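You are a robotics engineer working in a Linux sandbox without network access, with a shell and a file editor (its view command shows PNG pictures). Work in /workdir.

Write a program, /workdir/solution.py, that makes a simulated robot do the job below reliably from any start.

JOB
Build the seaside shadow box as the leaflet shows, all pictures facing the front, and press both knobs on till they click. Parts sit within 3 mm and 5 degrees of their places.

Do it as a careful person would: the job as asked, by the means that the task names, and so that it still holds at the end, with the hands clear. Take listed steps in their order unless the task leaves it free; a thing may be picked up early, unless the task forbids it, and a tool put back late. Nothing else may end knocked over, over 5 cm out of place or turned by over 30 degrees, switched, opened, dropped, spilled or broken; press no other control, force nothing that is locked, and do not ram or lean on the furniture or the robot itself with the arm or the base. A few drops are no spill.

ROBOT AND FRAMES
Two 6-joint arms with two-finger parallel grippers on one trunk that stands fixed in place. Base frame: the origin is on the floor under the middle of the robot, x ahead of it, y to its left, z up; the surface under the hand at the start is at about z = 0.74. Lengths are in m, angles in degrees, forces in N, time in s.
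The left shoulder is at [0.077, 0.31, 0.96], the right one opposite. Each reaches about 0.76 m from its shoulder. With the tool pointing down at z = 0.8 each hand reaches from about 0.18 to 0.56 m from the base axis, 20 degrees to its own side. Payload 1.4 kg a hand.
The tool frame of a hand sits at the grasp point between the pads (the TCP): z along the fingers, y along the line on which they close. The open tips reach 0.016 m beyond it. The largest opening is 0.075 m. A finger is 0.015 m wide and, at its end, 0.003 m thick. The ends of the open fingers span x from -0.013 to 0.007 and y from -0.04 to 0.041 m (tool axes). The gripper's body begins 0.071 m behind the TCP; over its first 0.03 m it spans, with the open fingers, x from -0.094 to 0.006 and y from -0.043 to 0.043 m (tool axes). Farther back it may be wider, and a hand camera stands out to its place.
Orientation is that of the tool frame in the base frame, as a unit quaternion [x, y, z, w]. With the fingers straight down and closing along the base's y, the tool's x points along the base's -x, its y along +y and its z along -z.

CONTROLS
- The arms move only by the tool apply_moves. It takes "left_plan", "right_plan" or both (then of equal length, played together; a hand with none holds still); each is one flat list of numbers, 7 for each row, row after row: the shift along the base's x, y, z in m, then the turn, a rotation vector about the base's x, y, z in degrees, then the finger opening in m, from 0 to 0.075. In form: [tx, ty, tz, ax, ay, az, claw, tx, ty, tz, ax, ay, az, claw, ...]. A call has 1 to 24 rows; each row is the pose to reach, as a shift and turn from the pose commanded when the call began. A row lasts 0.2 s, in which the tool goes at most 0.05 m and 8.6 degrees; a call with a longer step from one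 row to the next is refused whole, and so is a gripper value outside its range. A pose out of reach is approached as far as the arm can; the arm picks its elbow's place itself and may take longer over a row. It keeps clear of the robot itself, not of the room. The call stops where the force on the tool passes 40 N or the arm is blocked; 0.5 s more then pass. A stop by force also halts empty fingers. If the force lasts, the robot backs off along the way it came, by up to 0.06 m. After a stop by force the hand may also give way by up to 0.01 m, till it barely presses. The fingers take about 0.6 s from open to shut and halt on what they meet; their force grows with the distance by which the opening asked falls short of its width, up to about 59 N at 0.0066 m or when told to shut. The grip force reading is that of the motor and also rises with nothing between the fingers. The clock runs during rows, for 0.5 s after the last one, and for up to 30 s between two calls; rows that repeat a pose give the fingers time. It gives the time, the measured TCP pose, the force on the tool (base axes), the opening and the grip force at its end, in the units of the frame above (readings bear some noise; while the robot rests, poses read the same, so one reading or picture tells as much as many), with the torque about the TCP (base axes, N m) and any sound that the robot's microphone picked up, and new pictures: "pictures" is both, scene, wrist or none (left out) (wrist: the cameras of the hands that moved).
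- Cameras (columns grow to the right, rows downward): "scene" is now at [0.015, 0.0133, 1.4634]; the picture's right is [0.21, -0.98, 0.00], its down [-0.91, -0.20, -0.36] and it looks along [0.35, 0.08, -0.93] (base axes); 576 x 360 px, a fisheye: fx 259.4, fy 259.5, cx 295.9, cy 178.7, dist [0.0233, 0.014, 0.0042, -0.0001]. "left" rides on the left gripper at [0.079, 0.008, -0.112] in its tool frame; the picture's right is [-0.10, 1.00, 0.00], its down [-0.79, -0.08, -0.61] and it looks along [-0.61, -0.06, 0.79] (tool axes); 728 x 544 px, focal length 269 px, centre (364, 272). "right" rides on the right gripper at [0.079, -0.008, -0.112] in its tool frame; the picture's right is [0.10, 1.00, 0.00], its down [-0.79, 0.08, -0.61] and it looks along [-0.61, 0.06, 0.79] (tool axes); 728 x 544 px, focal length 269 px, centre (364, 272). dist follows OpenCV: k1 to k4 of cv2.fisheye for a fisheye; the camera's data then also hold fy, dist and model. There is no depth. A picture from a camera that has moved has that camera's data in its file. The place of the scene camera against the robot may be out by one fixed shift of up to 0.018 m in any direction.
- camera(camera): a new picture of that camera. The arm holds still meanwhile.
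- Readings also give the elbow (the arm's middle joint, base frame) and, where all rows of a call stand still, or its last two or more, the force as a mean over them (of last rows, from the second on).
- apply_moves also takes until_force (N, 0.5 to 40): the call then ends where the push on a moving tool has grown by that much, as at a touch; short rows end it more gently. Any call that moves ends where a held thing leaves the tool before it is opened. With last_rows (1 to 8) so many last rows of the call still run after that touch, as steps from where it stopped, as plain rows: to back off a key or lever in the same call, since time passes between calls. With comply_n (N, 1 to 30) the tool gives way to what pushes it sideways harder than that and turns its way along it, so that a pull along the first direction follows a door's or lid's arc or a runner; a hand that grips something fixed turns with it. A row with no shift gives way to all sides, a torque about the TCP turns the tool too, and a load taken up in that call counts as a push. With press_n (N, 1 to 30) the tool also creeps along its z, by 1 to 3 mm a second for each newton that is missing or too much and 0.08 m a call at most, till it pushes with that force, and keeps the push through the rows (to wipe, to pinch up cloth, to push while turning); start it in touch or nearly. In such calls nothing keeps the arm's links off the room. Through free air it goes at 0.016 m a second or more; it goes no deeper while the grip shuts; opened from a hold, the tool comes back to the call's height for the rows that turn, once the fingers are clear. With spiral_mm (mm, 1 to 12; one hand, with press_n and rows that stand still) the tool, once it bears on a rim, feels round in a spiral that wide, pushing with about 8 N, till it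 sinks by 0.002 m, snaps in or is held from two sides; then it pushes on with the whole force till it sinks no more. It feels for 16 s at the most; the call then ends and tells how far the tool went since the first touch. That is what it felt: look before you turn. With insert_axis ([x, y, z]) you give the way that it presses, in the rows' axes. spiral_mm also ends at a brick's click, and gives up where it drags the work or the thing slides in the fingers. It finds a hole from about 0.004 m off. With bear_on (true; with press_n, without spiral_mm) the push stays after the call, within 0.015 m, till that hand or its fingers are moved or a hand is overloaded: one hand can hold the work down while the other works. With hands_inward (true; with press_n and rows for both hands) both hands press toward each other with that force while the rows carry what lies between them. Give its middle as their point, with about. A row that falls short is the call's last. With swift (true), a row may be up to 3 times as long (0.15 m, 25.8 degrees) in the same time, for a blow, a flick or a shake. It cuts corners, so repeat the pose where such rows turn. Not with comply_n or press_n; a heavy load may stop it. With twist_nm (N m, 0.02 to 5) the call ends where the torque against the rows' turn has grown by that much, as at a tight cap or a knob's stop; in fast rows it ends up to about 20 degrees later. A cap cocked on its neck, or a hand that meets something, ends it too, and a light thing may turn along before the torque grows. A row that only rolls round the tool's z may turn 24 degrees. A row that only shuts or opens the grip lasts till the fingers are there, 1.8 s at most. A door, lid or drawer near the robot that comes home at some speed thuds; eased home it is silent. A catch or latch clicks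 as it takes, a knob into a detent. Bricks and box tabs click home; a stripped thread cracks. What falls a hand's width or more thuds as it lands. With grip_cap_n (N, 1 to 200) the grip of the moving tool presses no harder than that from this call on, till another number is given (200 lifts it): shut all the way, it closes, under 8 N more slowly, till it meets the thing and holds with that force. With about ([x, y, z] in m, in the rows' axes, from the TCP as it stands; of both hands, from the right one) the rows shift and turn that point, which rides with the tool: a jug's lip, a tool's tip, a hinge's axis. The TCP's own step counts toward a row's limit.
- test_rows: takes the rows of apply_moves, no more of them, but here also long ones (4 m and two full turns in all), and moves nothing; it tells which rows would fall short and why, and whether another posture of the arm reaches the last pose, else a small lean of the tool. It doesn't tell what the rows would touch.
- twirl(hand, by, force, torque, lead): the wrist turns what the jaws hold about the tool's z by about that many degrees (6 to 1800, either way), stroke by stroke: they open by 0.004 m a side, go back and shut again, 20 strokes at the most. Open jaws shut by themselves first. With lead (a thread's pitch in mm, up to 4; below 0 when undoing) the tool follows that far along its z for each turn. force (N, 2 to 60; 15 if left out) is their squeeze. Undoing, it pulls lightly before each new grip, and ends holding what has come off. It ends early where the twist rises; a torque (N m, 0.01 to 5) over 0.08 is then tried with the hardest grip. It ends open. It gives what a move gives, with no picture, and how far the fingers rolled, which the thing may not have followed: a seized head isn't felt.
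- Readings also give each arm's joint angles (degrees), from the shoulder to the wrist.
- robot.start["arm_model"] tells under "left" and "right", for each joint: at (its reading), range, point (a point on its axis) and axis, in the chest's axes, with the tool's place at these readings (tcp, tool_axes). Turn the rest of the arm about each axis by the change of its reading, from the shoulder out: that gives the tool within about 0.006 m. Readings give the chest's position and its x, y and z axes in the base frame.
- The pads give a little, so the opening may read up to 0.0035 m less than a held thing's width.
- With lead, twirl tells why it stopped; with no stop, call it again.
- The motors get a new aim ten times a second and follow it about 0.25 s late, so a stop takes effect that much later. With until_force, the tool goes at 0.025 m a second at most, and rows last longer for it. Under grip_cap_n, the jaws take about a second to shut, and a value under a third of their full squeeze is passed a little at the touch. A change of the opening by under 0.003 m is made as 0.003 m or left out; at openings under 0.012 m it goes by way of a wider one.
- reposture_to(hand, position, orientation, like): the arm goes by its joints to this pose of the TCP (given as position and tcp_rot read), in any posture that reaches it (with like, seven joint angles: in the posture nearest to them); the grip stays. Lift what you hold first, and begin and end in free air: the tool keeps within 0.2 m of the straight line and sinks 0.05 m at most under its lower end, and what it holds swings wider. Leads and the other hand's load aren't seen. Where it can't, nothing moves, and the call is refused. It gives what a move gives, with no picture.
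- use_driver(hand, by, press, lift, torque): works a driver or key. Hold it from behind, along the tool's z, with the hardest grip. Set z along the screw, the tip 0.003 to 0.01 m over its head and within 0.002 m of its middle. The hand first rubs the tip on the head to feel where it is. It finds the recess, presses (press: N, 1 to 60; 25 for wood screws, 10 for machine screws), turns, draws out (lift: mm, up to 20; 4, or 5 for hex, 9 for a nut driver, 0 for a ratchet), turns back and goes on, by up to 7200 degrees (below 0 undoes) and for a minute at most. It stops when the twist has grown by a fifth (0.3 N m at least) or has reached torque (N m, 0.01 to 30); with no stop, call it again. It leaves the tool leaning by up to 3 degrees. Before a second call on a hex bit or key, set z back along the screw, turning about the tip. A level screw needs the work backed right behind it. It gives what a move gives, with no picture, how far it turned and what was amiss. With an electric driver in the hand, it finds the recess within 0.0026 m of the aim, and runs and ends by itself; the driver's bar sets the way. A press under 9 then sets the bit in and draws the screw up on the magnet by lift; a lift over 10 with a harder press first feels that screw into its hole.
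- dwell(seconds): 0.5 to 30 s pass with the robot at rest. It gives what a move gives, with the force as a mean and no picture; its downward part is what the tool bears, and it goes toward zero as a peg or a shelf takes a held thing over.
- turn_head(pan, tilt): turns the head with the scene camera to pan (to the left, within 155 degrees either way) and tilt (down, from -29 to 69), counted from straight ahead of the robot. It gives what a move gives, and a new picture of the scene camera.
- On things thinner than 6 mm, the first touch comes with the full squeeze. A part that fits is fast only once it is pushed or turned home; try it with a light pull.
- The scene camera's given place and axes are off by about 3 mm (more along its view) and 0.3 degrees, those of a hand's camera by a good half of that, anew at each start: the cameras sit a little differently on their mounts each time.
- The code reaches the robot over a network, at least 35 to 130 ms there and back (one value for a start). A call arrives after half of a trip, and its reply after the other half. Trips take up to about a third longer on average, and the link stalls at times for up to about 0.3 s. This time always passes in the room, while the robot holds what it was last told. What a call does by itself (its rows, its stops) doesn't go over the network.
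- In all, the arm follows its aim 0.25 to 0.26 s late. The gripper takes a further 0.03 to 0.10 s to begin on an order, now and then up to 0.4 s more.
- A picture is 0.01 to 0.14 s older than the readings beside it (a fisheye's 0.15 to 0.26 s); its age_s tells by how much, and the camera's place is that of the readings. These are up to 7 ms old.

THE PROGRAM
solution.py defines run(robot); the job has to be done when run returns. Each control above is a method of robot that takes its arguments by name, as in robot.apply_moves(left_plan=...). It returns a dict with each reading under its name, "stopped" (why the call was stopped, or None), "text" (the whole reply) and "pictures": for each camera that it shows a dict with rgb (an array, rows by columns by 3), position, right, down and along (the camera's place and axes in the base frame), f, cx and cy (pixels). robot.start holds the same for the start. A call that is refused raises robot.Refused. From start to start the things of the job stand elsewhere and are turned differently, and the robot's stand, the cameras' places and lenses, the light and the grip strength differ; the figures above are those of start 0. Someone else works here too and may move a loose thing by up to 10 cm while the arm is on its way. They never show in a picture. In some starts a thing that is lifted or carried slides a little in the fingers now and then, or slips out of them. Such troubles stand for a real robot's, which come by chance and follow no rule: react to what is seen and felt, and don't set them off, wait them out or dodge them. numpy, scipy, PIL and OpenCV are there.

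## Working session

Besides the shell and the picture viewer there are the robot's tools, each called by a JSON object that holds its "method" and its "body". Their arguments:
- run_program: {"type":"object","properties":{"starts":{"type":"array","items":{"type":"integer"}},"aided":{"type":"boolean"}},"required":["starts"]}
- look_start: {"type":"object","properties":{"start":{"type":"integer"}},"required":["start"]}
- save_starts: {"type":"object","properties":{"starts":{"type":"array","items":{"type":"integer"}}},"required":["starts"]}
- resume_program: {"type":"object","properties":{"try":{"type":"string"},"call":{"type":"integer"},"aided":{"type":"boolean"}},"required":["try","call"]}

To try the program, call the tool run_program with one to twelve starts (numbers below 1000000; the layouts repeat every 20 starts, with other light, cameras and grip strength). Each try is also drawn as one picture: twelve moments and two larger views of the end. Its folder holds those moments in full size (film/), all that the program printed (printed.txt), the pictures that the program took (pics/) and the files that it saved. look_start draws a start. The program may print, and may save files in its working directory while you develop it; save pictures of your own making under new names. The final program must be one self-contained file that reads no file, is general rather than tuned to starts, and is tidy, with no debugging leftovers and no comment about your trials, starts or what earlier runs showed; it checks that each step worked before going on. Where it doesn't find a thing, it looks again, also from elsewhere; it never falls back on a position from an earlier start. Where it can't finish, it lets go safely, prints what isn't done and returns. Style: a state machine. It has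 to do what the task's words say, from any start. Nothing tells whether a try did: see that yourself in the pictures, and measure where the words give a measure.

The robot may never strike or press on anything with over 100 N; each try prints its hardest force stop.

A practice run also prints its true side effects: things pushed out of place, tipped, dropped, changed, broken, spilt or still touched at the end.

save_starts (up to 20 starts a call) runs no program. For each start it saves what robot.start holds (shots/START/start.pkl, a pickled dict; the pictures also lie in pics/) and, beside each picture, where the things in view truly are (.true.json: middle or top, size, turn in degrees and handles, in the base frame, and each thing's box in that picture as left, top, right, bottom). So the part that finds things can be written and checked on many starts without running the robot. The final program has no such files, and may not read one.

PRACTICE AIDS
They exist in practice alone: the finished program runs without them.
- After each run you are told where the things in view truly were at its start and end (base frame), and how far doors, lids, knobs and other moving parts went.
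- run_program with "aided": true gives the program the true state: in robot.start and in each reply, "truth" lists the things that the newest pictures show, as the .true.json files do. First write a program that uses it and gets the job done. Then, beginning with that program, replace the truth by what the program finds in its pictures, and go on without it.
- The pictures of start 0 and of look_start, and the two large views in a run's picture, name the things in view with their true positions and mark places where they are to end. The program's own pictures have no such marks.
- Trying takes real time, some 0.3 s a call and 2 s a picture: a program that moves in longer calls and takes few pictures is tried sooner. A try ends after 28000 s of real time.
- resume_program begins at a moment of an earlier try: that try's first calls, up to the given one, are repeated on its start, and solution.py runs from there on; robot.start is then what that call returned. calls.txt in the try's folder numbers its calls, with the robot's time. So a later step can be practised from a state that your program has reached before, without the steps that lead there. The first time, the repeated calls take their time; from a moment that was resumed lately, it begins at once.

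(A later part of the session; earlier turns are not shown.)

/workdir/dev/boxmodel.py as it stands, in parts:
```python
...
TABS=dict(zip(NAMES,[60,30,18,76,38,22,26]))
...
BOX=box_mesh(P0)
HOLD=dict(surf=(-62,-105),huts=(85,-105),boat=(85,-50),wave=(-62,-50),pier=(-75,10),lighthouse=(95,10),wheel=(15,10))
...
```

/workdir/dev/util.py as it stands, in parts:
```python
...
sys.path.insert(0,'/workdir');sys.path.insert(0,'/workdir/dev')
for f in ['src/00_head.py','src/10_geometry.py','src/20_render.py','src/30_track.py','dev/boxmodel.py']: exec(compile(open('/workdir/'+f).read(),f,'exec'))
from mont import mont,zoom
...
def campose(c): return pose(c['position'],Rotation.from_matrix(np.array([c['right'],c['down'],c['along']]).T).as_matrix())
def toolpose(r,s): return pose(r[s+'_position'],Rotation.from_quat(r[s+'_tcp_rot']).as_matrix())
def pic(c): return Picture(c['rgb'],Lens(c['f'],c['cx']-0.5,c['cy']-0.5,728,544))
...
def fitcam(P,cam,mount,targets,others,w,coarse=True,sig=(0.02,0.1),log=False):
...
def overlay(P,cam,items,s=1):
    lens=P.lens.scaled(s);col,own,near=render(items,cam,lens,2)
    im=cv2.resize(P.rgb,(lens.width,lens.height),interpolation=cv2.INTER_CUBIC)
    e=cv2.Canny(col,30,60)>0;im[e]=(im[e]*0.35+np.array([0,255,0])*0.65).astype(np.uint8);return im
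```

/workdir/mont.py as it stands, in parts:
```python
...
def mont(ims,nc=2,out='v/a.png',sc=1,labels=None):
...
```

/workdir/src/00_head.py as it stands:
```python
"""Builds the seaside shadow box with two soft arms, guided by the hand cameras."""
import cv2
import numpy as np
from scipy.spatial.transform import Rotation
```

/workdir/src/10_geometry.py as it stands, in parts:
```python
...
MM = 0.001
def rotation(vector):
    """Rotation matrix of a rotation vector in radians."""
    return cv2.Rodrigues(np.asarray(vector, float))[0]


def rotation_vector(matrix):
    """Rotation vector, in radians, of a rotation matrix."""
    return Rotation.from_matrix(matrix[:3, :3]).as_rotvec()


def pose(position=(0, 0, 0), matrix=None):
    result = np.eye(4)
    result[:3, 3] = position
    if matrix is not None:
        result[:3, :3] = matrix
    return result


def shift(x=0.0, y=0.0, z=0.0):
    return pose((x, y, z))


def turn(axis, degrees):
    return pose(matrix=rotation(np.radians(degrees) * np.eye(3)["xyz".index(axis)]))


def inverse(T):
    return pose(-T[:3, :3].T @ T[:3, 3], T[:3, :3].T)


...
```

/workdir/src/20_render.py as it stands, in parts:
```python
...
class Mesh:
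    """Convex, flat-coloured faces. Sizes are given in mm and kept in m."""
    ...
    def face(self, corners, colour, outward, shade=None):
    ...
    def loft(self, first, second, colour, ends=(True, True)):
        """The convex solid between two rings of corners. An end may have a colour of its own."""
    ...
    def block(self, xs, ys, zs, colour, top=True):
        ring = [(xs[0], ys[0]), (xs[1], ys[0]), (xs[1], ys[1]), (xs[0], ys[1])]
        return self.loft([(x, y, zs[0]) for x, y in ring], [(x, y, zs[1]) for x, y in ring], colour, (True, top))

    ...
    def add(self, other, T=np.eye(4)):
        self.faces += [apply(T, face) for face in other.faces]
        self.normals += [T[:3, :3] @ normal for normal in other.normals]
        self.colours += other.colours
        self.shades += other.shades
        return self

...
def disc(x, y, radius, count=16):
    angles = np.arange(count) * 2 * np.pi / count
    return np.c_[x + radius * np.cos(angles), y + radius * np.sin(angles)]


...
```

View /workdir/v/a.png

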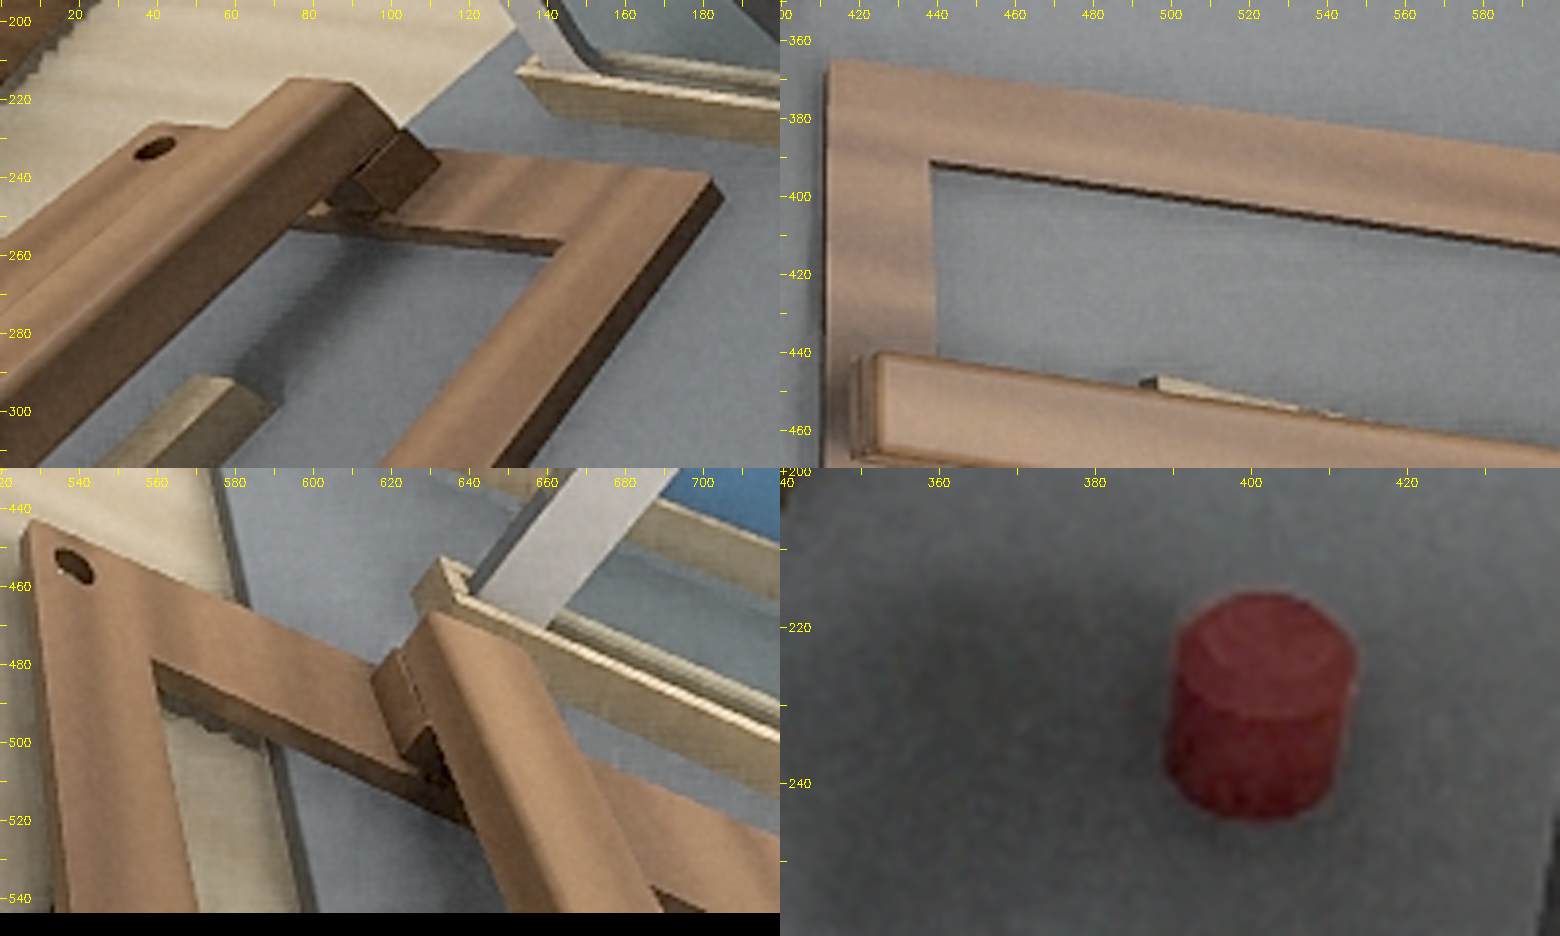

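```bash
cd /workdir; cat > src/40_parts.py <<'E'
# ---------------------------------------------------------------------------
# The kit. Every part has x to the right, y to the back and z up from its foot (mm).
# ---------------------------------------------------------------------------
TABLE_Z = 0.74
BOARD_TOP, FLOOR_TOP, POST_TOP, PIN_TOP, LID_THICKNESS = 7.0, 12.0, 103.0, 118.5, 5.0
PINS = (np.array([-80.5, -54.5]), np.array([80.5, 54.5]))

TABLE_COLOUR, SAND, SEA, BEECH = (200, 172, 130), (200, 182, 124), (72, 142, 190), (205, 172, 122)
WALNUT, WALNUT_TOP, PLYWOOD, SLATE = (128, 82, 54), (158, 110, 80), (150, 112, 80), (104, 108, 112)
WHITE, RED, YELLOW, GREEN = (235, 230, 222), (180, 42, 44), (220, 175, 45), (80, 150, 70)
PALE_BLUE, TEAL, NAVY, CHARCOAL = (170, 205, 225), (85, 165, 165), (35, 85, 150), (62, 62, 64)


def rectangle(x0, x1, z0, z1):
    return [(x0, z0), (x1, z0), (x1, z1), (x0, z1)]


def stroke(a, b, width):
    a, b = np.array(a, float), np.array(b, float)
    side = np.array([b[1] - a[1], a[0] - b[0]]) * width / 2 / np.linalg.norm(b - a)
    return [a - side, b - side, b + side, a + side]


def plate(pieces, paint=(), edge=PLYWOOD, back=PLYWOOD):
    """A 4 mm plate from convex (outline, colour) pieces, with painted shapes on its front."""
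    mesh = Mesh()
    for outline, colour in pieces:
        mesh.loft([(x, -2, z) for x, z in outline], [(x, 2, z) for x, z in outline], edge, (colour, back or colour))
    for layer, (outline, colour) in enumerate(paint):
        for side in (-1, 1)[:1 if back else 2]:
            mesh.face([(x, side * (2.02 + 0.002 * layer), z) for x, z in outline], colour, (0, side, 0))
    return mesh


def tab(length, colour=PLYWOOD, height=9.5):
    return rectangle(-length / 2, length / 2, 0, height), colour


def breakers(length, count, top, drop, colour, foam, tab_length):
    width = length / count
    arc = [(width / 2 * s, top - drop * s * s) for s in np.linspace(1, -1, 7)]
    pieces, paint = [tab(tab_length)], []
    for middle in (np.arange(count) - (count - 1) / 2) * width:
        foot = [(middle - width / 2, 9.5), (middle + width / 2, 9.5)]
        pieces.append((foot + [(middle + x, z) for x, z in arc], foam))
        paint.append((foot + [(middle + x, z - 2.6) for x, z in arc], colour))
    return plate(pieces, paint)


def huts_mesh():
    pieces, paint = [tab(30)], []
    for x, colour in ((-20, RED), (0, YELLOW), (20, GREEN)):
        foot = [(x - 10, 9.5), (x + 10, 9.5)]
        pieces.append((foot + [(x + 10, 35.7), (x, 45), (x - 10, 35.7)], WHITE))
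        paint += [(foot + [(x + 10, 33.2), (x, 42.3), (x - 10, 33.2)], colour),
                  (rectangle(x - 4.2, x + 4.2, 13.2, 32), WHITE), (disc(x, 37.8, 2.1, 8), WHITE)]
    return plate(pieces, paint)


def boat_mesh():
    return plate([tab(18, (45, 110, 160), 21.5), ([(-15, 21.5), (15, 21.5), (22, 31.5), (-22, 31.5)], RED),
                  ([(-20.5, 31.5), (21, 31.5), (1, 62), (-1, 62)], WALNUT)],
                 [([(-18, 32.2), (-1, 32.2), (-1, 59)], YELLOW), ([(1, 31.7), (20, 31.7), (1, 61)], WHITE),
                  ([(-18.5, 27.2), (18.5, 27.2), (19.5, 29), (-19.5, 29)], WHITE)])


def pier_mesh():
    return plate([tab(38), (rectangle(-34, 34, 9.5, 44), (105, 165, 195)), (rectangle(-28, -2, 44, 54), WHITE),
                  ([(-30, 54), (0, 54), (-9, 61), (-21, 61)], GREEN)],
                 [(rectangle(-34, 34, 40, 44), WALNUT)]
                 + [(rectangle(x - 1.2, x + 1.2, 9.5, 40), WALNUT) for x in range(-30, 31, 10)]
                 + [(rectangle(x - 1.5, x + 1.5, 46, 52), (35, 55, 90)) for x in (-24, -18, -12, -6)])


def lighthouse_mesh():
    def band(z0, z1):
        a, b = (10.3 - (z - 25) * 4 / 45 for z in (z0, z1))
        return [(-a, z0), (a, z0), (b, z1), (-b, z1)]

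    return plate([tab(22), ([(-18, 9.5), (18, 9.5), (16, 20), (11, 25), (-12, 25), (-17, 21)], (105, 95, 88)),
                  (band(25, 70), RED), (rectangle(-8.3, 8.3, 70, 73), (35, 32, 30)),
                  (rectangle(-5, 5, 73, 79.7), YELLOW), ([(-6.8, 79.7), (6.8, 79.7), (0, 87)], RED)],
                 [(band(z0, z1), WHITE) for z0, z1 in ((25, 31.7), (39.5, 46.7), (54.5, 61.7))])


def wheel_mesh():
    cabins = disc(0, 58, 23.5, 12)
    return plate([tab(26), (disc(0, 58, 29, 24), PALE_BLUE),
                  ([(-19.7, 9.5), (19.7, 9.5), (10.5, 31.5), (-10.5, 31.5)], PALE_BLUE)],
                 [(stroke((0, 58), (x, 9.5), 2.5), (70, 82, 92)) for x in (-16, 16)]
                 + [(disc(x, z, 3.7, 10), (RED, YELLOW, (125, 75, 165))[k % 3]) for k, (x, z) in enumerate(cabins)]
                 + [(disc(0, 58, 3, 10), RED)])


def side_mesh():
    return plate([(rectangle(-50, 50, 0, 90), WHITE)],
                 [(rectangle(x, x + 8, 0, 90), TEAL) for x in range(-44, 44, 16)], WHITE, None)


def sky_mesh():
    return plate([(rectangle(-76, 76, 0, 90), (125, 180, 230))],
                 [(rectangle(-76, 76, 0, 30.5), (50, 115, 170)), (disc(15, 73, 9), (245, 210, 70))], BEECH, BEECH)


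def pane_mesh():
    """Only the pane's white border is drawn; its middle is clear."""
    border = (rectangle(-76, -66, 0, 90), rectangle(66, 76, 0, 90), rectangle(-66, 66, 83, 90),
              rectangle(-66, 66, 0, 7))
    return plate([(outline, WHITE) for outline in border], (), (150, 158, 158), (175, 178, 176))


def add_socket(mesh, x, y, z, length, height, colour, floor, slot=4.7, wall=3.0, lead=1.0):
    def ring(grow, level):
        a, b = (length + slot - 4) / 2 + grow, slot / 2 + grow
        return np.array([(u, v, level) for u, v in rectangle(x - a, x + a, y - b, y + b)])

    rings = [ring(wall, z), ring(wall, z + height), ring(lead, z + height), ring(0, z + height - 1.5 * lead),
             ring(0, z + 0.05)]
    up = np.array([0, 0, 1])
    for k, outward in enumerate(np.array([(-1, 0, 0), (0, -1, 0), (1, 0, 0), (0, 1, 0)])):
        for a, b, facing, shade in zip(rings, rings[1:], (outward, up, up, -outward), (0.6, 1, 0.92, 0.42)):
            mesh.face([a[k - 1], a[k], b[k], b[k - 1]], colour, facing, shade)
    mesh.face(rings[-1], floor, up, 0.7)


def post_mesh():
    """A corner post with its two grooves; its outer corner is at the origin."""
    mesh, neck = Mesh(), POST_TOP - 1.5
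    pillars = ((-11.6, 0, -11.6, 0, (1, 0, 1, 0)), (-16, -7.9, -16, -7.9, (0, 1, 0, 1)),
               (-16, -11.6, -3.3, 0, (0, 0, 1, 0)), (-3.3, 0, -16, -11.6, (1, 0, 0, 0)))
    for x0, x1, y0, y1, grooved in pillars:
        low = rectangle(x0, x1, y0, y1)
        high = rectangle(*(np.array([x0, x1, y0, y1]) + 1.2 * np.array(grooved) * (1, -1, 1, -1)))
        for k, (outward, side) in enumerate((((-1, 0, 0), 0), ((0, -1, 0), 2), ((1, 0, 0), 1), ((0, 1, 0), 3))):
            a, b = low[k - 1], low[k]
            mesh.face([(*a, FLOOR_TOP), (*b, FLOOR_TOP), (*b, neck), (*a, neck)], WALNUT, outward,
                      0.25 if grooved[side] else None)
            mesh.face([(*a, neck), (*b, neck), (*high[k], POST_TOP), (*high[k - 1], POST_TOP)], WALNUT, outward)
        mesh.face([(*corner, POST_TOP) for corner in high], WALNUT_TOP, (0, 0, 1))
    return mesh


E
cat > dev/parts2.py <<'E'
def topframe(Q):
    m=Mesh();t=Q['t'];a,b=Q['a'],Q['b']
    for xs,ys in(((-88,88),(-62,-b)),((-88,88),(b,62)),((-88,-a),(-b,b)),((a,88),(-b,b))):m.block(xs,ys,(0,t),WALNUT,WALNUT_TOP)
    for s in(-1,1):
        m.block(sorted((s*Q['f0'],s*Q['f1'])),(-Q['fw'],Q['fw']),(t,Q['z0']),WALNUT)
        m.face([(x,y,t+0.05) for x,y in disc(s*Q['hx'],s*Q['hy'],Q['hr'])],(50,34,24),(0,0,1))
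    m.block((-Q['L'],Q['L']),(-Q['w'],Q['w']),(Q['z0'],Q['z1']),WALNUT,WALNUT_TOP)
    return m
T0=dict(t=5,a=68,b=43,f0=70,f1=84,fw=7,z0=16,hx=80.5,hy=54.5,hr=3.5,L=84,w=7,z1=28)
def boards(Q):
    m=Mesh().block((Q['cx0'],Q['cx1']),(Q['cy0'],Q['cy1']),(0,Q['t']),(70,72,75),SLATE)
    for n,(x,y) in HOLD.items():add_socket(m,x,y,Q['t'],TABS[n],Q['h'],BEECH,(70,72,75),Q['slot'],Q['wall'],Q['lead'])
    for x in(-66,66):add_socket(m,x,85,Q['t'],100,Q['h2'],BEECH,(70,72,75),Q['slot'],Q['wall'],Q['lead'])
    for n,(x,y) in HOLD.items():m.add(CUT[n],shift(x*MM,y*MM,Q['t']*MM))
    for x in(-66,66):m.add(SIDE,shift(x*MM,85*MM,Q['t']*MM))
    p=Mesh().block((Q['px0'],Q['px1']),(Q['py0'],Q['py1']),(0,Q['t']),(70,72,75),SLATE)
    for y in(60,115):add_socket(p,-30,y,Q['t'],152,Q['h2'],BEECH,(70,72,75),Q['slot'],Q['wall'],Q['lead'])
    for x in(Q['rx0'],Q['rx1']):p.block((x-Q['rw']/2,x+Q['rw']/2),(Q['ry0'],Q['ry1']),(Q['t'],Q['rh']),BEECH)
    p.add(SKY,shift(-.03,.115,Q['t']*MM))
    return m,p
CUT=dict(surf=breakers(128,7,25,4.5,(165,205,200),WHITE,60),huts=huts_mesh(),boat=boat_mesh(),wave=breakers(132,6,36,4.5,NAVY,(130,170,215),76),pier=pier_mesh(),lighthouse=lighthouse_mesh(),wheel=wheel_mesh())
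SIDE=side_mesh();SKY=sky_mesh();PANE=pane_mesh()
Q1=dict(cx0=-140,cx1=140,cy0=-140,cy1=140,px0=-140,px1=136,py0=-140,py1=140,t=7,h=8.6,h2=12,slot=5,wall=3,lead=1,rx0=-108,rx1=48,rw=8,ry0=-100,ry1=-20,rh=16)
E
sed -i "s#'dev/boxmodel.py'\]#'dev/boxmodel.py','src/40_parts.py','dev/parts2.py']#" dev/util.py
cat > dev/t5.py <<'E'
from util import *
o=pickle.load(open('/workdir/runs/005_start2/out.pkl','rb'))
B=pose((0.378,-0.082,0.74))@turn('z',-69);C=pose((0.338,0.188,0.74))@turn('z',-88.2)
D=pose((0.456,-0.392,0.74))@turn('z',-92)@shift(0.03,-0.115);F=pose((0.294,-0.301,0.747))@turn('z',-179)
cb,pb=boards(Q1);TF=topframe(T0);ims=[]
cams=pickle.load(open('camsL.pkl','rb'));cams.update(pickle.load(open('camsR.pkl','rb')))
for i in range(11,28):
    s='left' if i>18 else 'right'
    r=o[i];c=r['pictures'][s];P=pic(c);T=toolpose(r,s);mount=inverse(T)@campose(c)
    if i<19:
        T1=pose(T[:3,3]+[0,0,-0.002],rotation(np.radians([-2.5,0.5,0]))@T[:3,:3])@turn('z',-2.2);cam=T1@mount
    else:cam=cams[i]
    it=[(cb,C)] if i>18 else [(pb,D),(TF,F)]
    cam2,H,ag,E=fitcam(P,cam,mount,it+[(BOX,B)],[],0.075,sig=(0.004,0.02));cams[i]=cam2;T2=cam2@inverse(mount)
    print(i,E.count,[ag[E.item==k].mean().round(2) for k in np.unique(E.item)],(T2-T)[:3,3]*1000,np.degrees(rotation_vector(inverse(T)@T2)))
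    if i in(14,17,22,25):ims.append(overlay(P,cam2,it+[(BOX,B)],1.2)[::-1,::-1][200:])
pickle.dump(cams,open('camsLR.pkl','wb'));mont(ims,out='/workdir/v/a.png')
E
cd dev; python3 t5.py
```

```text
11 1500 [np.float32(0.61), np.float32(0.88), np.float32(0.95)] [-0.17 -1.04 -4.33] [ 2.06  0.36 -2.27]
12 1500 [np.float32(0.68), np.float32(0.67), np.float32(0.96)] [-0.14 -0.7  -2.69] [ 2.25  0.64 -2.22]
13 1442 [np.float32(0.61), np.float32(0.85), np.float32(0.76)] [ 1.28 -1.25 -1.72] [ 0.36  2.44 -1.69]
14 1500 [np.float32(0.64), np.float32(0.65), np.float32(0.97)] [-3.77  1.77 -1.43] [ 1.41  1.18 -1.96]
15 1287 [np.float32(0.57), np.float32(0.73), np.float32(0.74)] [-3.84  3.63 -4.52] [ 0.28  1.03 -1.93]
16 1500 [np.float32(0.7), np.float32(0.78), np.float32(0.98)] [-1.61 -0.02 -3.82] [ 1.79  0.88 -1.84]
17 1000 [np.float32(0.82), np.float32(0.9)] [-0.14  3.37 -3.02] [-0.73  1.99 -2.28]
18 1000 [np.float32(0.77), np.float32(0.88)] [-2.98  2.02 -7.54] [ 1.32 -1.51 -2.12]
19 1000 [np.float32(0.95), np.float32(0.95)] [-1.4   2.23  3.47] [-3.06  1.12  5.17]
20 1000 [np.float32(0.95), np.float32(0.98)] [-2.44  2.74  0.23] [-2.71  1.33  5.52]
21 1000 [np.float32(0.97), np.float32(0.96)] [ 2.16  6.78 -0.32] [-3.4  -0.33  5.66]
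22 1000 [np.float32(0.97), np.float32(0.97)] [-1.2   4.19  0.62] [-3.32  0.4   5.8 ]
23 1000 [np.float32(0.94), np.float32(0.96)] [-3.46  1.78  0.74] [-2.76  1.6   5.45]
24 1000 [np.float32(0.92), np.float32(0.95)] [-1.39  2.71  3.68] [-3.11  1.27  5.15]
25 981 [np.float32(0.78), np.float32(0.96)] [6.39 3.22 3.67] [-0.13  3.61  5.13]
26 500 [np.float32(0.92)] [-5.11 -4.24  0.48] [-1.52 -2.37  5.56]
27 500 [np.float32(0.83)] [-3.73 -3.74  0.01] [-0.37 -2.82  5.33]
```

View /workdir/v/a.png

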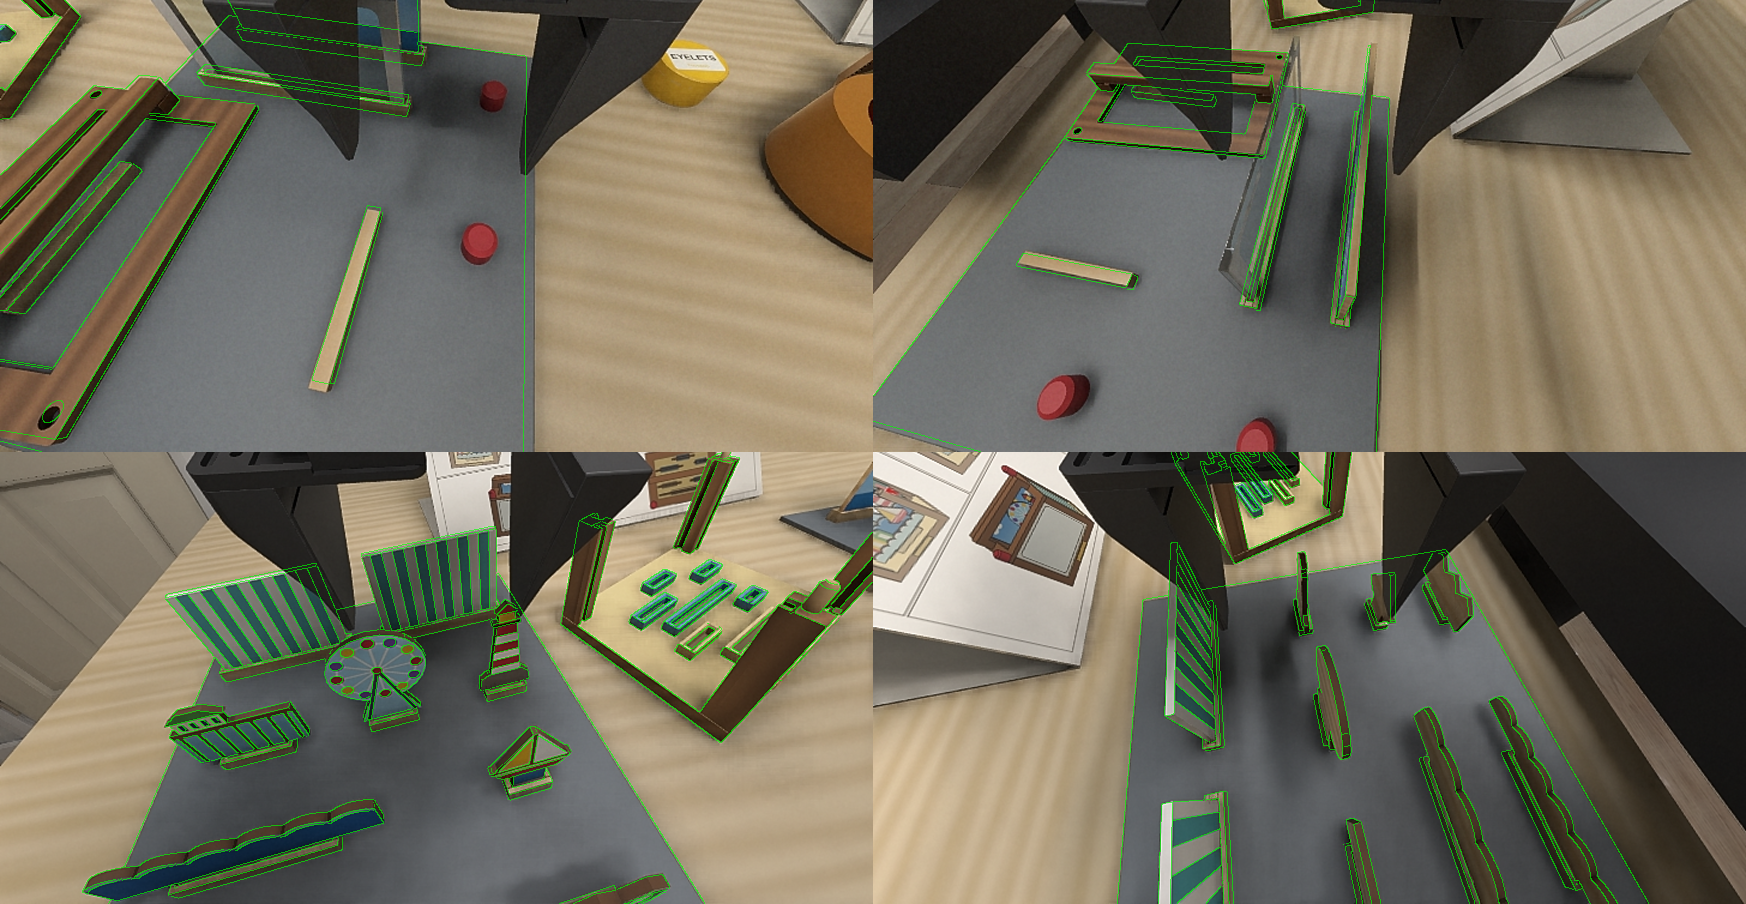

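```bash
cd /workdir && ls -la . src dev runs && cat src/00_head.py src/10_geometry.py src/20_render.py
```

```text
.:
total 88
drwxr-xr-x  9 agent agent  4096 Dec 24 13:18 .
drwxr-xr-x 22 root  root   4096 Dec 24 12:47 ..
drwxr-xr-x  2 agent agent  4096 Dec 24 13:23 dev
-rw-r--r--  1 agent agent  3801 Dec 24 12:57 lib0.py
-rw-r--r--  1 agent agent  1551 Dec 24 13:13 mont.py
drwxr-xr-x  2 agent agent  4096 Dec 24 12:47 pics
drwxr-xr-x  7 agent agent  4096 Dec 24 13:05 runs
drwxr-xr-x 22 agent agent  4096 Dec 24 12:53 shots
-rw-r--r--  1 agent agent  5441 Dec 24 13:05 solution.py
drwxr-xr-x  2 agent agent  4096 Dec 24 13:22 src
drwxr-xr-x  3 agent agent  4096 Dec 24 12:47 start0
-rw-r--r--  1 agent agent   582 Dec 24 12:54 tab.py
-rw-r--r--  1 agent agent 30461 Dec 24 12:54 tab.txt
drwxr-xr-x  2 agent agent  4096 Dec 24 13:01 v

dev:
total 104
drwxr-xr-x 2 agent agent 4096 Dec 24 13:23 .
drwxr-xr-x 9 agent agent 4096 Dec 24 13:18 ..
-rw-r--r-- 1 agent agent 2394 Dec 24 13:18 ba.py
-rw-r--r-- 1 agent agent 1538 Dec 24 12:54 base.py
-rw-r--r-- 1 agent agent 4403 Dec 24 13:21 boxmodel.py
-rw-r--r-- 1 agent agent 1171 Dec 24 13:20 boxpar.pkl
-rw-r--r-- 1 agent agent  906 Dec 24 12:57 cam.py
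-rw-r--r-- 1 agent agent 2228 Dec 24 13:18 cams.pkl
-rw-r--r-- 1 agent agent 1580 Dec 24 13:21 camsL.pkl
-rw-r--r-- 1 agent agent 2910 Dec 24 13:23 camsLR.pkl
-rw-r--r-- 1 agent agent 1418 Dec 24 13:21 camsR.pkl
-rw-r--r-- 1 agent agent 3770 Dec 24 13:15 click_box.py
-rw-r--r-- 1 agent agent  636 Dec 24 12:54 e1.py
-rw-r--r-- 1 agent agent  747 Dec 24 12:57 e2.py
-rw-r--r-- 1 agent agent 1719 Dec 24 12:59 e3.py
-rw-r--r-- 1 agent agent 1640 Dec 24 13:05 e4.py
-rw-r--r-- 1 agent agent 1357 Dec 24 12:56 kin.py
-rw-r--r-- 1 agent agent 1807 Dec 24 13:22 parts2.py
-rw-r--r-- 1 agent agent  933 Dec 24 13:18 t1.py
-rw-r--r-- 1 agent agent  493 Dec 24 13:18 t2.py
-rw-r--r-- 1 agent agent 1899 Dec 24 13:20 t3.py
-rw-r--r-- 1 agent agent 2188 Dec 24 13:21 t4.py
-rw-r--r-- 1 agent agent 1143 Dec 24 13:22 t5.py
-rw-r--r-- 1 agent agent  271 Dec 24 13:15 truth.py
-rw-r--r-- 1 agent agent 1939 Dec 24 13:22 util.py

runs:
total 28
drwxr-xr-x 7 agent agent 4096 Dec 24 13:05 .
drwxr-xr-x 9 agent agent 4096 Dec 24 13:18 ..
drwxr-xr-x 3 agent agent 4096 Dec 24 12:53 002_start1
drwxr-xr-x 4 agent agent 4096 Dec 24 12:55 003_start0
drwxr-xr-x 4 agent agent 4096 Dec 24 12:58 004_start7
drwxr-xr-x 4 agent agent 4096 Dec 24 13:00 005_start2
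drwxr-xr-x 4 agent agent 4096 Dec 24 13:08 006_start10

src:
total 44
drwxr-xr-x 2 agent agent  4096 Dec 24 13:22 .
drwxr-xr-x 9 agent agent  4096 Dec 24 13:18 ..
-rw-r--r-- 1 agent agent   160 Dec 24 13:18 00_head.py
-rw-r--r-- 1 agent agent  2279 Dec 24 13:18 10_geometry.py
-rw-r--r-- 1 agent agent  7156 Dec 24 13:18 20_render.py
-rw-r--r-- 1 agent agent 10089 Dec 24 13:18 30_track.py
-rw-r--r-- 1 agent agent  7068 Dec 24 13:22 40_parts.py
"""Builds the seaside shadow box with two soft arms, guided by the hand cameras."""
import cv2
import numpy as np
from scipy.spatial.transform import Rotation

# ---------------------------------------------------------------------------
# Poses (4 x 4 matrices; lengths in m, angles in degrees unless said otherwise)
# ---------------------------------------------------------------------------
MM = 0.001


def rotation(vector):
    """Rotation matrix of a rotation vector in radians."""
    return cv2.Rodrigues(np.asarray(vector, float))[0]


def rotation_vector(matrix):
    """Rotation vector, in radians, of a rotation matrix."""
    return Rotation.from_matrix(matrix[:3, :3]).as_rotvec()


def pose(position=(0, 0, 0), matrix=None):
    result = np.eye(4)
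    result[:3, 3] = position
    if matrix is not None:
        result[:3, :3] = matrix
    return result


def shift(x=0.0, y=0.0, z=0.0):
    return pose((x, y, z))


def turn(axis, degrees):
    return pose(matrix=rotation(np.radians(degrees) * np.eye(3)["xyz".index(axis)]))


def inverse(T):
    return pose(-T[:3, :3].T @ T[:3, 3], T[:3, :3].T)


def apply(T, points):
    return np.asarray(points, float) @ T[:3, :3].T + T[:3, 3]


def nudge(step):
    """The pose of a small step: three shifts, then a rotation vector in radians."""
    return pose(step[:3], rotation(step[3:]))


def step_of(T):
    return np.r_[T[:3, 3], rotation_vector(T)]


def cross_matrix(v):
    return np.array([[0, -v[2], v[1]], [v[2], 0, -v[0]], [-v[1], v[0], 0.0]])


def adjoint(T):
    """Carries a small step from the frame T into the frame that T is given in."""
    result = np.zeros((6, 6))
    result[:3, :3] = result[3:, 3:] = T[:3, :3]
    result[:3, 3:] = cross_matrix(T[:3, 3]) @ T[:3, :3]
    return result


def heading(T):
    return np.degrees(np.arctan2(T[1, 0], T[0, 0]))


def tilt(T):
    return np.degrees(np.arccos(np.clip(T[2, 2], -1, 1)))


def wrap(degrees, period=360):
    return (degrees + period / 2) % period - period / 2


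def blend(A, B, share):
    """The pose that share of the way from A to B."""
    arc = rotation_vector(B[:3, :3] @ A[:3, :3].T)
    return pose(A[:3, 3] + share * (B[:3, 3] - A[:3, 3]), rotation(share * arc) @ A[:3, :3])


def gap(A, B):
    """Distance (m) and angle (degrees) between two poses."""
    return (np.linalg.norm(A[:3, 3] - B[:3, 3]),
            np.degrees(np.linalg.norm(rotation_vector(A[:3, :3].T @ B[:3, :3]))))


# ---------------------------------------------------------------------------
# Meshes and a small renderer
# ---------------------------------------------------------------------------
class Mesh:
    """Convex, flat-coloured faces. Sizes are given in mm and kept in m."""

    def __init__(self):
        self.faces, self.colours, self.normals, self.shades = [], [], [], []

    def face(self, corners, colour, outward, shade=None):
        corners = np.array(corners, float) * MM
        normal = np.cross(corners - corners.mean(0), np.roll(corners, -1, 0) - corners.mean(0)).sum(0)
        size = np.linalg.norm(normal)
        if size > 1e-12:
            self.faces.append(corners)
            self.normals.append(normal / size * (1 if normal @ outward >= 0 else -1))
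            self.colours.append(colour)
            self.shades.append(np.nan if shade is None else shade)
        return self

    def loft(self, first, second, colour, ends=(True, True)):
        """The convex solid between two rings of corners. An end may have a colour of its own."""
        first, second = np.array(first, float), np.array(second, float)
        middle = (first.mean(0) + second.mean(0)) / 2
        for k in range(len(first)):
            quad = np.array([first[k - 1], first[k], second[k], second[k - 1]])
            self.face(quad, colour, quad.mean(0) - middle)
        for ring, end in zip((first, second), ends):
            if end:
                self.face(ring, colour if end is True else end, ring.mean(0) - middle)
        return self

    def block(self, xs, ys, zs, colour, top=True):
        ring = [(xs[0], ys[0]), (xs[1], ys[0]), (xs[1], ys[1]), (xs[0], ys[1])]
        return self.loft([(x, y, zs[0]) for x, y in ring], [(x, y, zs[1]) for x, y in ring], colour, (True, top))

    def drum(self, x, y, zs, radii, colour, top=True):
        rings = [[(x + u, y + v, z) for u, v in disc(0, 0, r)] for z, r in zip(zs, radii)]
        return self.loft(*rings, colour, (False, top))

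    def add(self, other, T=np.eye(4)):
        self.faces += [apply(T, face) for face in other.faces]
        self.normals += [T[:3, :3] @ normal for normal in other.normals]
        self.colours += other.colours
        self.shades += other.shades
        return self

    def packed(self):
        if getattr(self, "count", None) != len(self.faces):
            self.count = len(self.faces)
            self.corners = np.vstack(self.faces)
            self.starts = np.cumsum([0] + [len(face) for face in self.faces])
            self.table = np.array(self.normals), np.array(self.colours, float), np.array(self.shades)
        return self


def disc(x, y, radius, count=16):
    angles = np.arange(count) * 2 * np.pi / count
    return np.c_[x + radius * np.cos(angles), y + radius * np.sin(angles)]


class Lens:
    """A pinhole camera's focal length, centre and picture size, in pixels."""

    def __init__(self, f, cx, cy, width, height):
        self.f, self.cx, self.cy, self.width, self.height = f, cx, cy, width, height

    def project(self, points):
        points = np.atleast_2d(points)
        return points[:, :2] / np.maximum(points[:, 2:], 1e-3) * self.f + (self.cx, self.cy)

    def rays(self, pixels):
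        pixels = np.atleast_2d(pixels)
        return np.c_[(pixels - (self.cx, self.cy)) / self.f, np.ones(len(pixels))]

    def scaled(self, factor):
        return Lens(self.f * factor, (self.cx + 0.5) * factor - 0.5, (self.cy + 0.5) * factor - 0.5,
                    int(self.width * factor), int(self.height * factor))

    def cropped(self, x0, y0, x1, y1):
        return Lens(self.f, self.cx - x0, self.cy - y0, x1 - x0, y1 - y0)


def clip_near(corners, near=0.012):
    kept = []
    for a, b in zip(corners, np.roll(corners, -1, 0)):
        if a[2] >= near:
            kept.append(a)
        if (a[2] >= near) != (b[2] >= near):
            kept.append(a + (b - a) * (near - a[2]) / (b[2] - a[2]))
    return np.array(kept)


def render(items, camera, lens, fine=2):
    """Draws (mesh, pose) items from a camera pose, fine times oversampled.

    Gives the colour picture, and for each of its pixels the nearest item within it
    (-1 for the table) and that item's inverse depth.
    """
    big = lens.scaled(fine)
    nearness = np.zeros((big.height, big.width), np.float32)
    index = np.zeros(nearness.shape, np.int32)
    xs = ((np.arange(big.width) - big.cx) / big.f).astype(np.float32)
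    ys = ((np.arange(big.height) - big.cy) / big.f).astype(np.float32)
    palette, owners = [np.array([TABLE_COLOUR], float)], [-1]
    to_camera = inverse(camera)
    for number, (mesh, T) in enumerate(items):
        normals, colours, shades = mesh.packed().table
        upward = np.clip(normals @ T[2, :3], 0, 1)
        palette.append(colours * np.where(np.isnan(shades), 0.66 + 0.34 * upward, shades)[:, None])
        local = to_camera @ T
        points = apply(local, mesh.corners)
        normals = normals @ local[:3, :3].T
        firsts = mesh.starts[:-1]
        offsets = (normals * points[firsts]).sum(1)
        pixels = big.project(points)
        low, high = np.minimum.reduceat(pixels, firsts), np.maximum.reduceat(pixels, firsts)
        closest = np.minimum.reduceat(points[:, 2], firsts)
        inside = (high >= 0).all(1) & (low < (big.width, big.height)).all(1)
        ahead = np.maximum.reduceat(points[:, 2], firsts) > 0.012
        for k in np.flatnonzero((offsets < -1e-6) & ahead & (inside | (closest < 0.012))):
            span = slice(mesh.starts[k], mesh.starts[k + 1])
            outline = pixels[span] if closest[k] >= 0.012 else big.project(clip_near(points[span]))
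            x0, y0 = np.maximum(np.ceil(outline.min(0)), 0).astype(int)
            x1, y1 = np.minimum(np.floor(outline.max(0)) + 1, (big.width, big.height)).astype(int)
            if x1 <= x0 or y1 <= y0:
                continue
            following = np.concatenate([outline[1:], outline[:1]])
            rise = following[:, 1] - outline[:, 1]
            along = (np.arange(y0, y1)[:, None] - outline[:, 1]) / np.where(rise == 0, 1e-12, rise)
            crossing = outline[:, 0] + along * (following[:, 0] - outline[:, 0])
            met = (along >= 0) & (along <= 1)
            left = np.where(met, crossing, 1e9).min(1).astype(np.float32)[:, None]
            right = np.where(met, crossing, -1e9).max(1).astype(np.float32)[:, None]
            columns = np.arange(x0, x1, dtype=np.float32)
            a, b, c = (normals[k] / offsets[k]).astype(np.float32)
            here = (a * xs[x0:x1] + c) + (b * ys[y0:y1])[:, None]
            window = nearness[y0:y1, x0:x1]
            wins = (columns >= left) & (columns <= right) & (here > window)
            np.copyto(window, here, where=wins)
            np.copyto(index[y0:y1, x0:x1], len(owners) + k, where=wins)
        owners += [number] * len(offsets)
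    size = (lens.width, lens.height)
    colour = cv2.resize(np.take(np.vstack(palette).astype(np.uint8), index, 0), size, interpolation=cv2.INTER_AREA)
    middle = slice(fine // 2, None, fine)
    return colour, np.take(np.array(owners, np.int16), index[middle, middle]), nearness[middle, middle]
```

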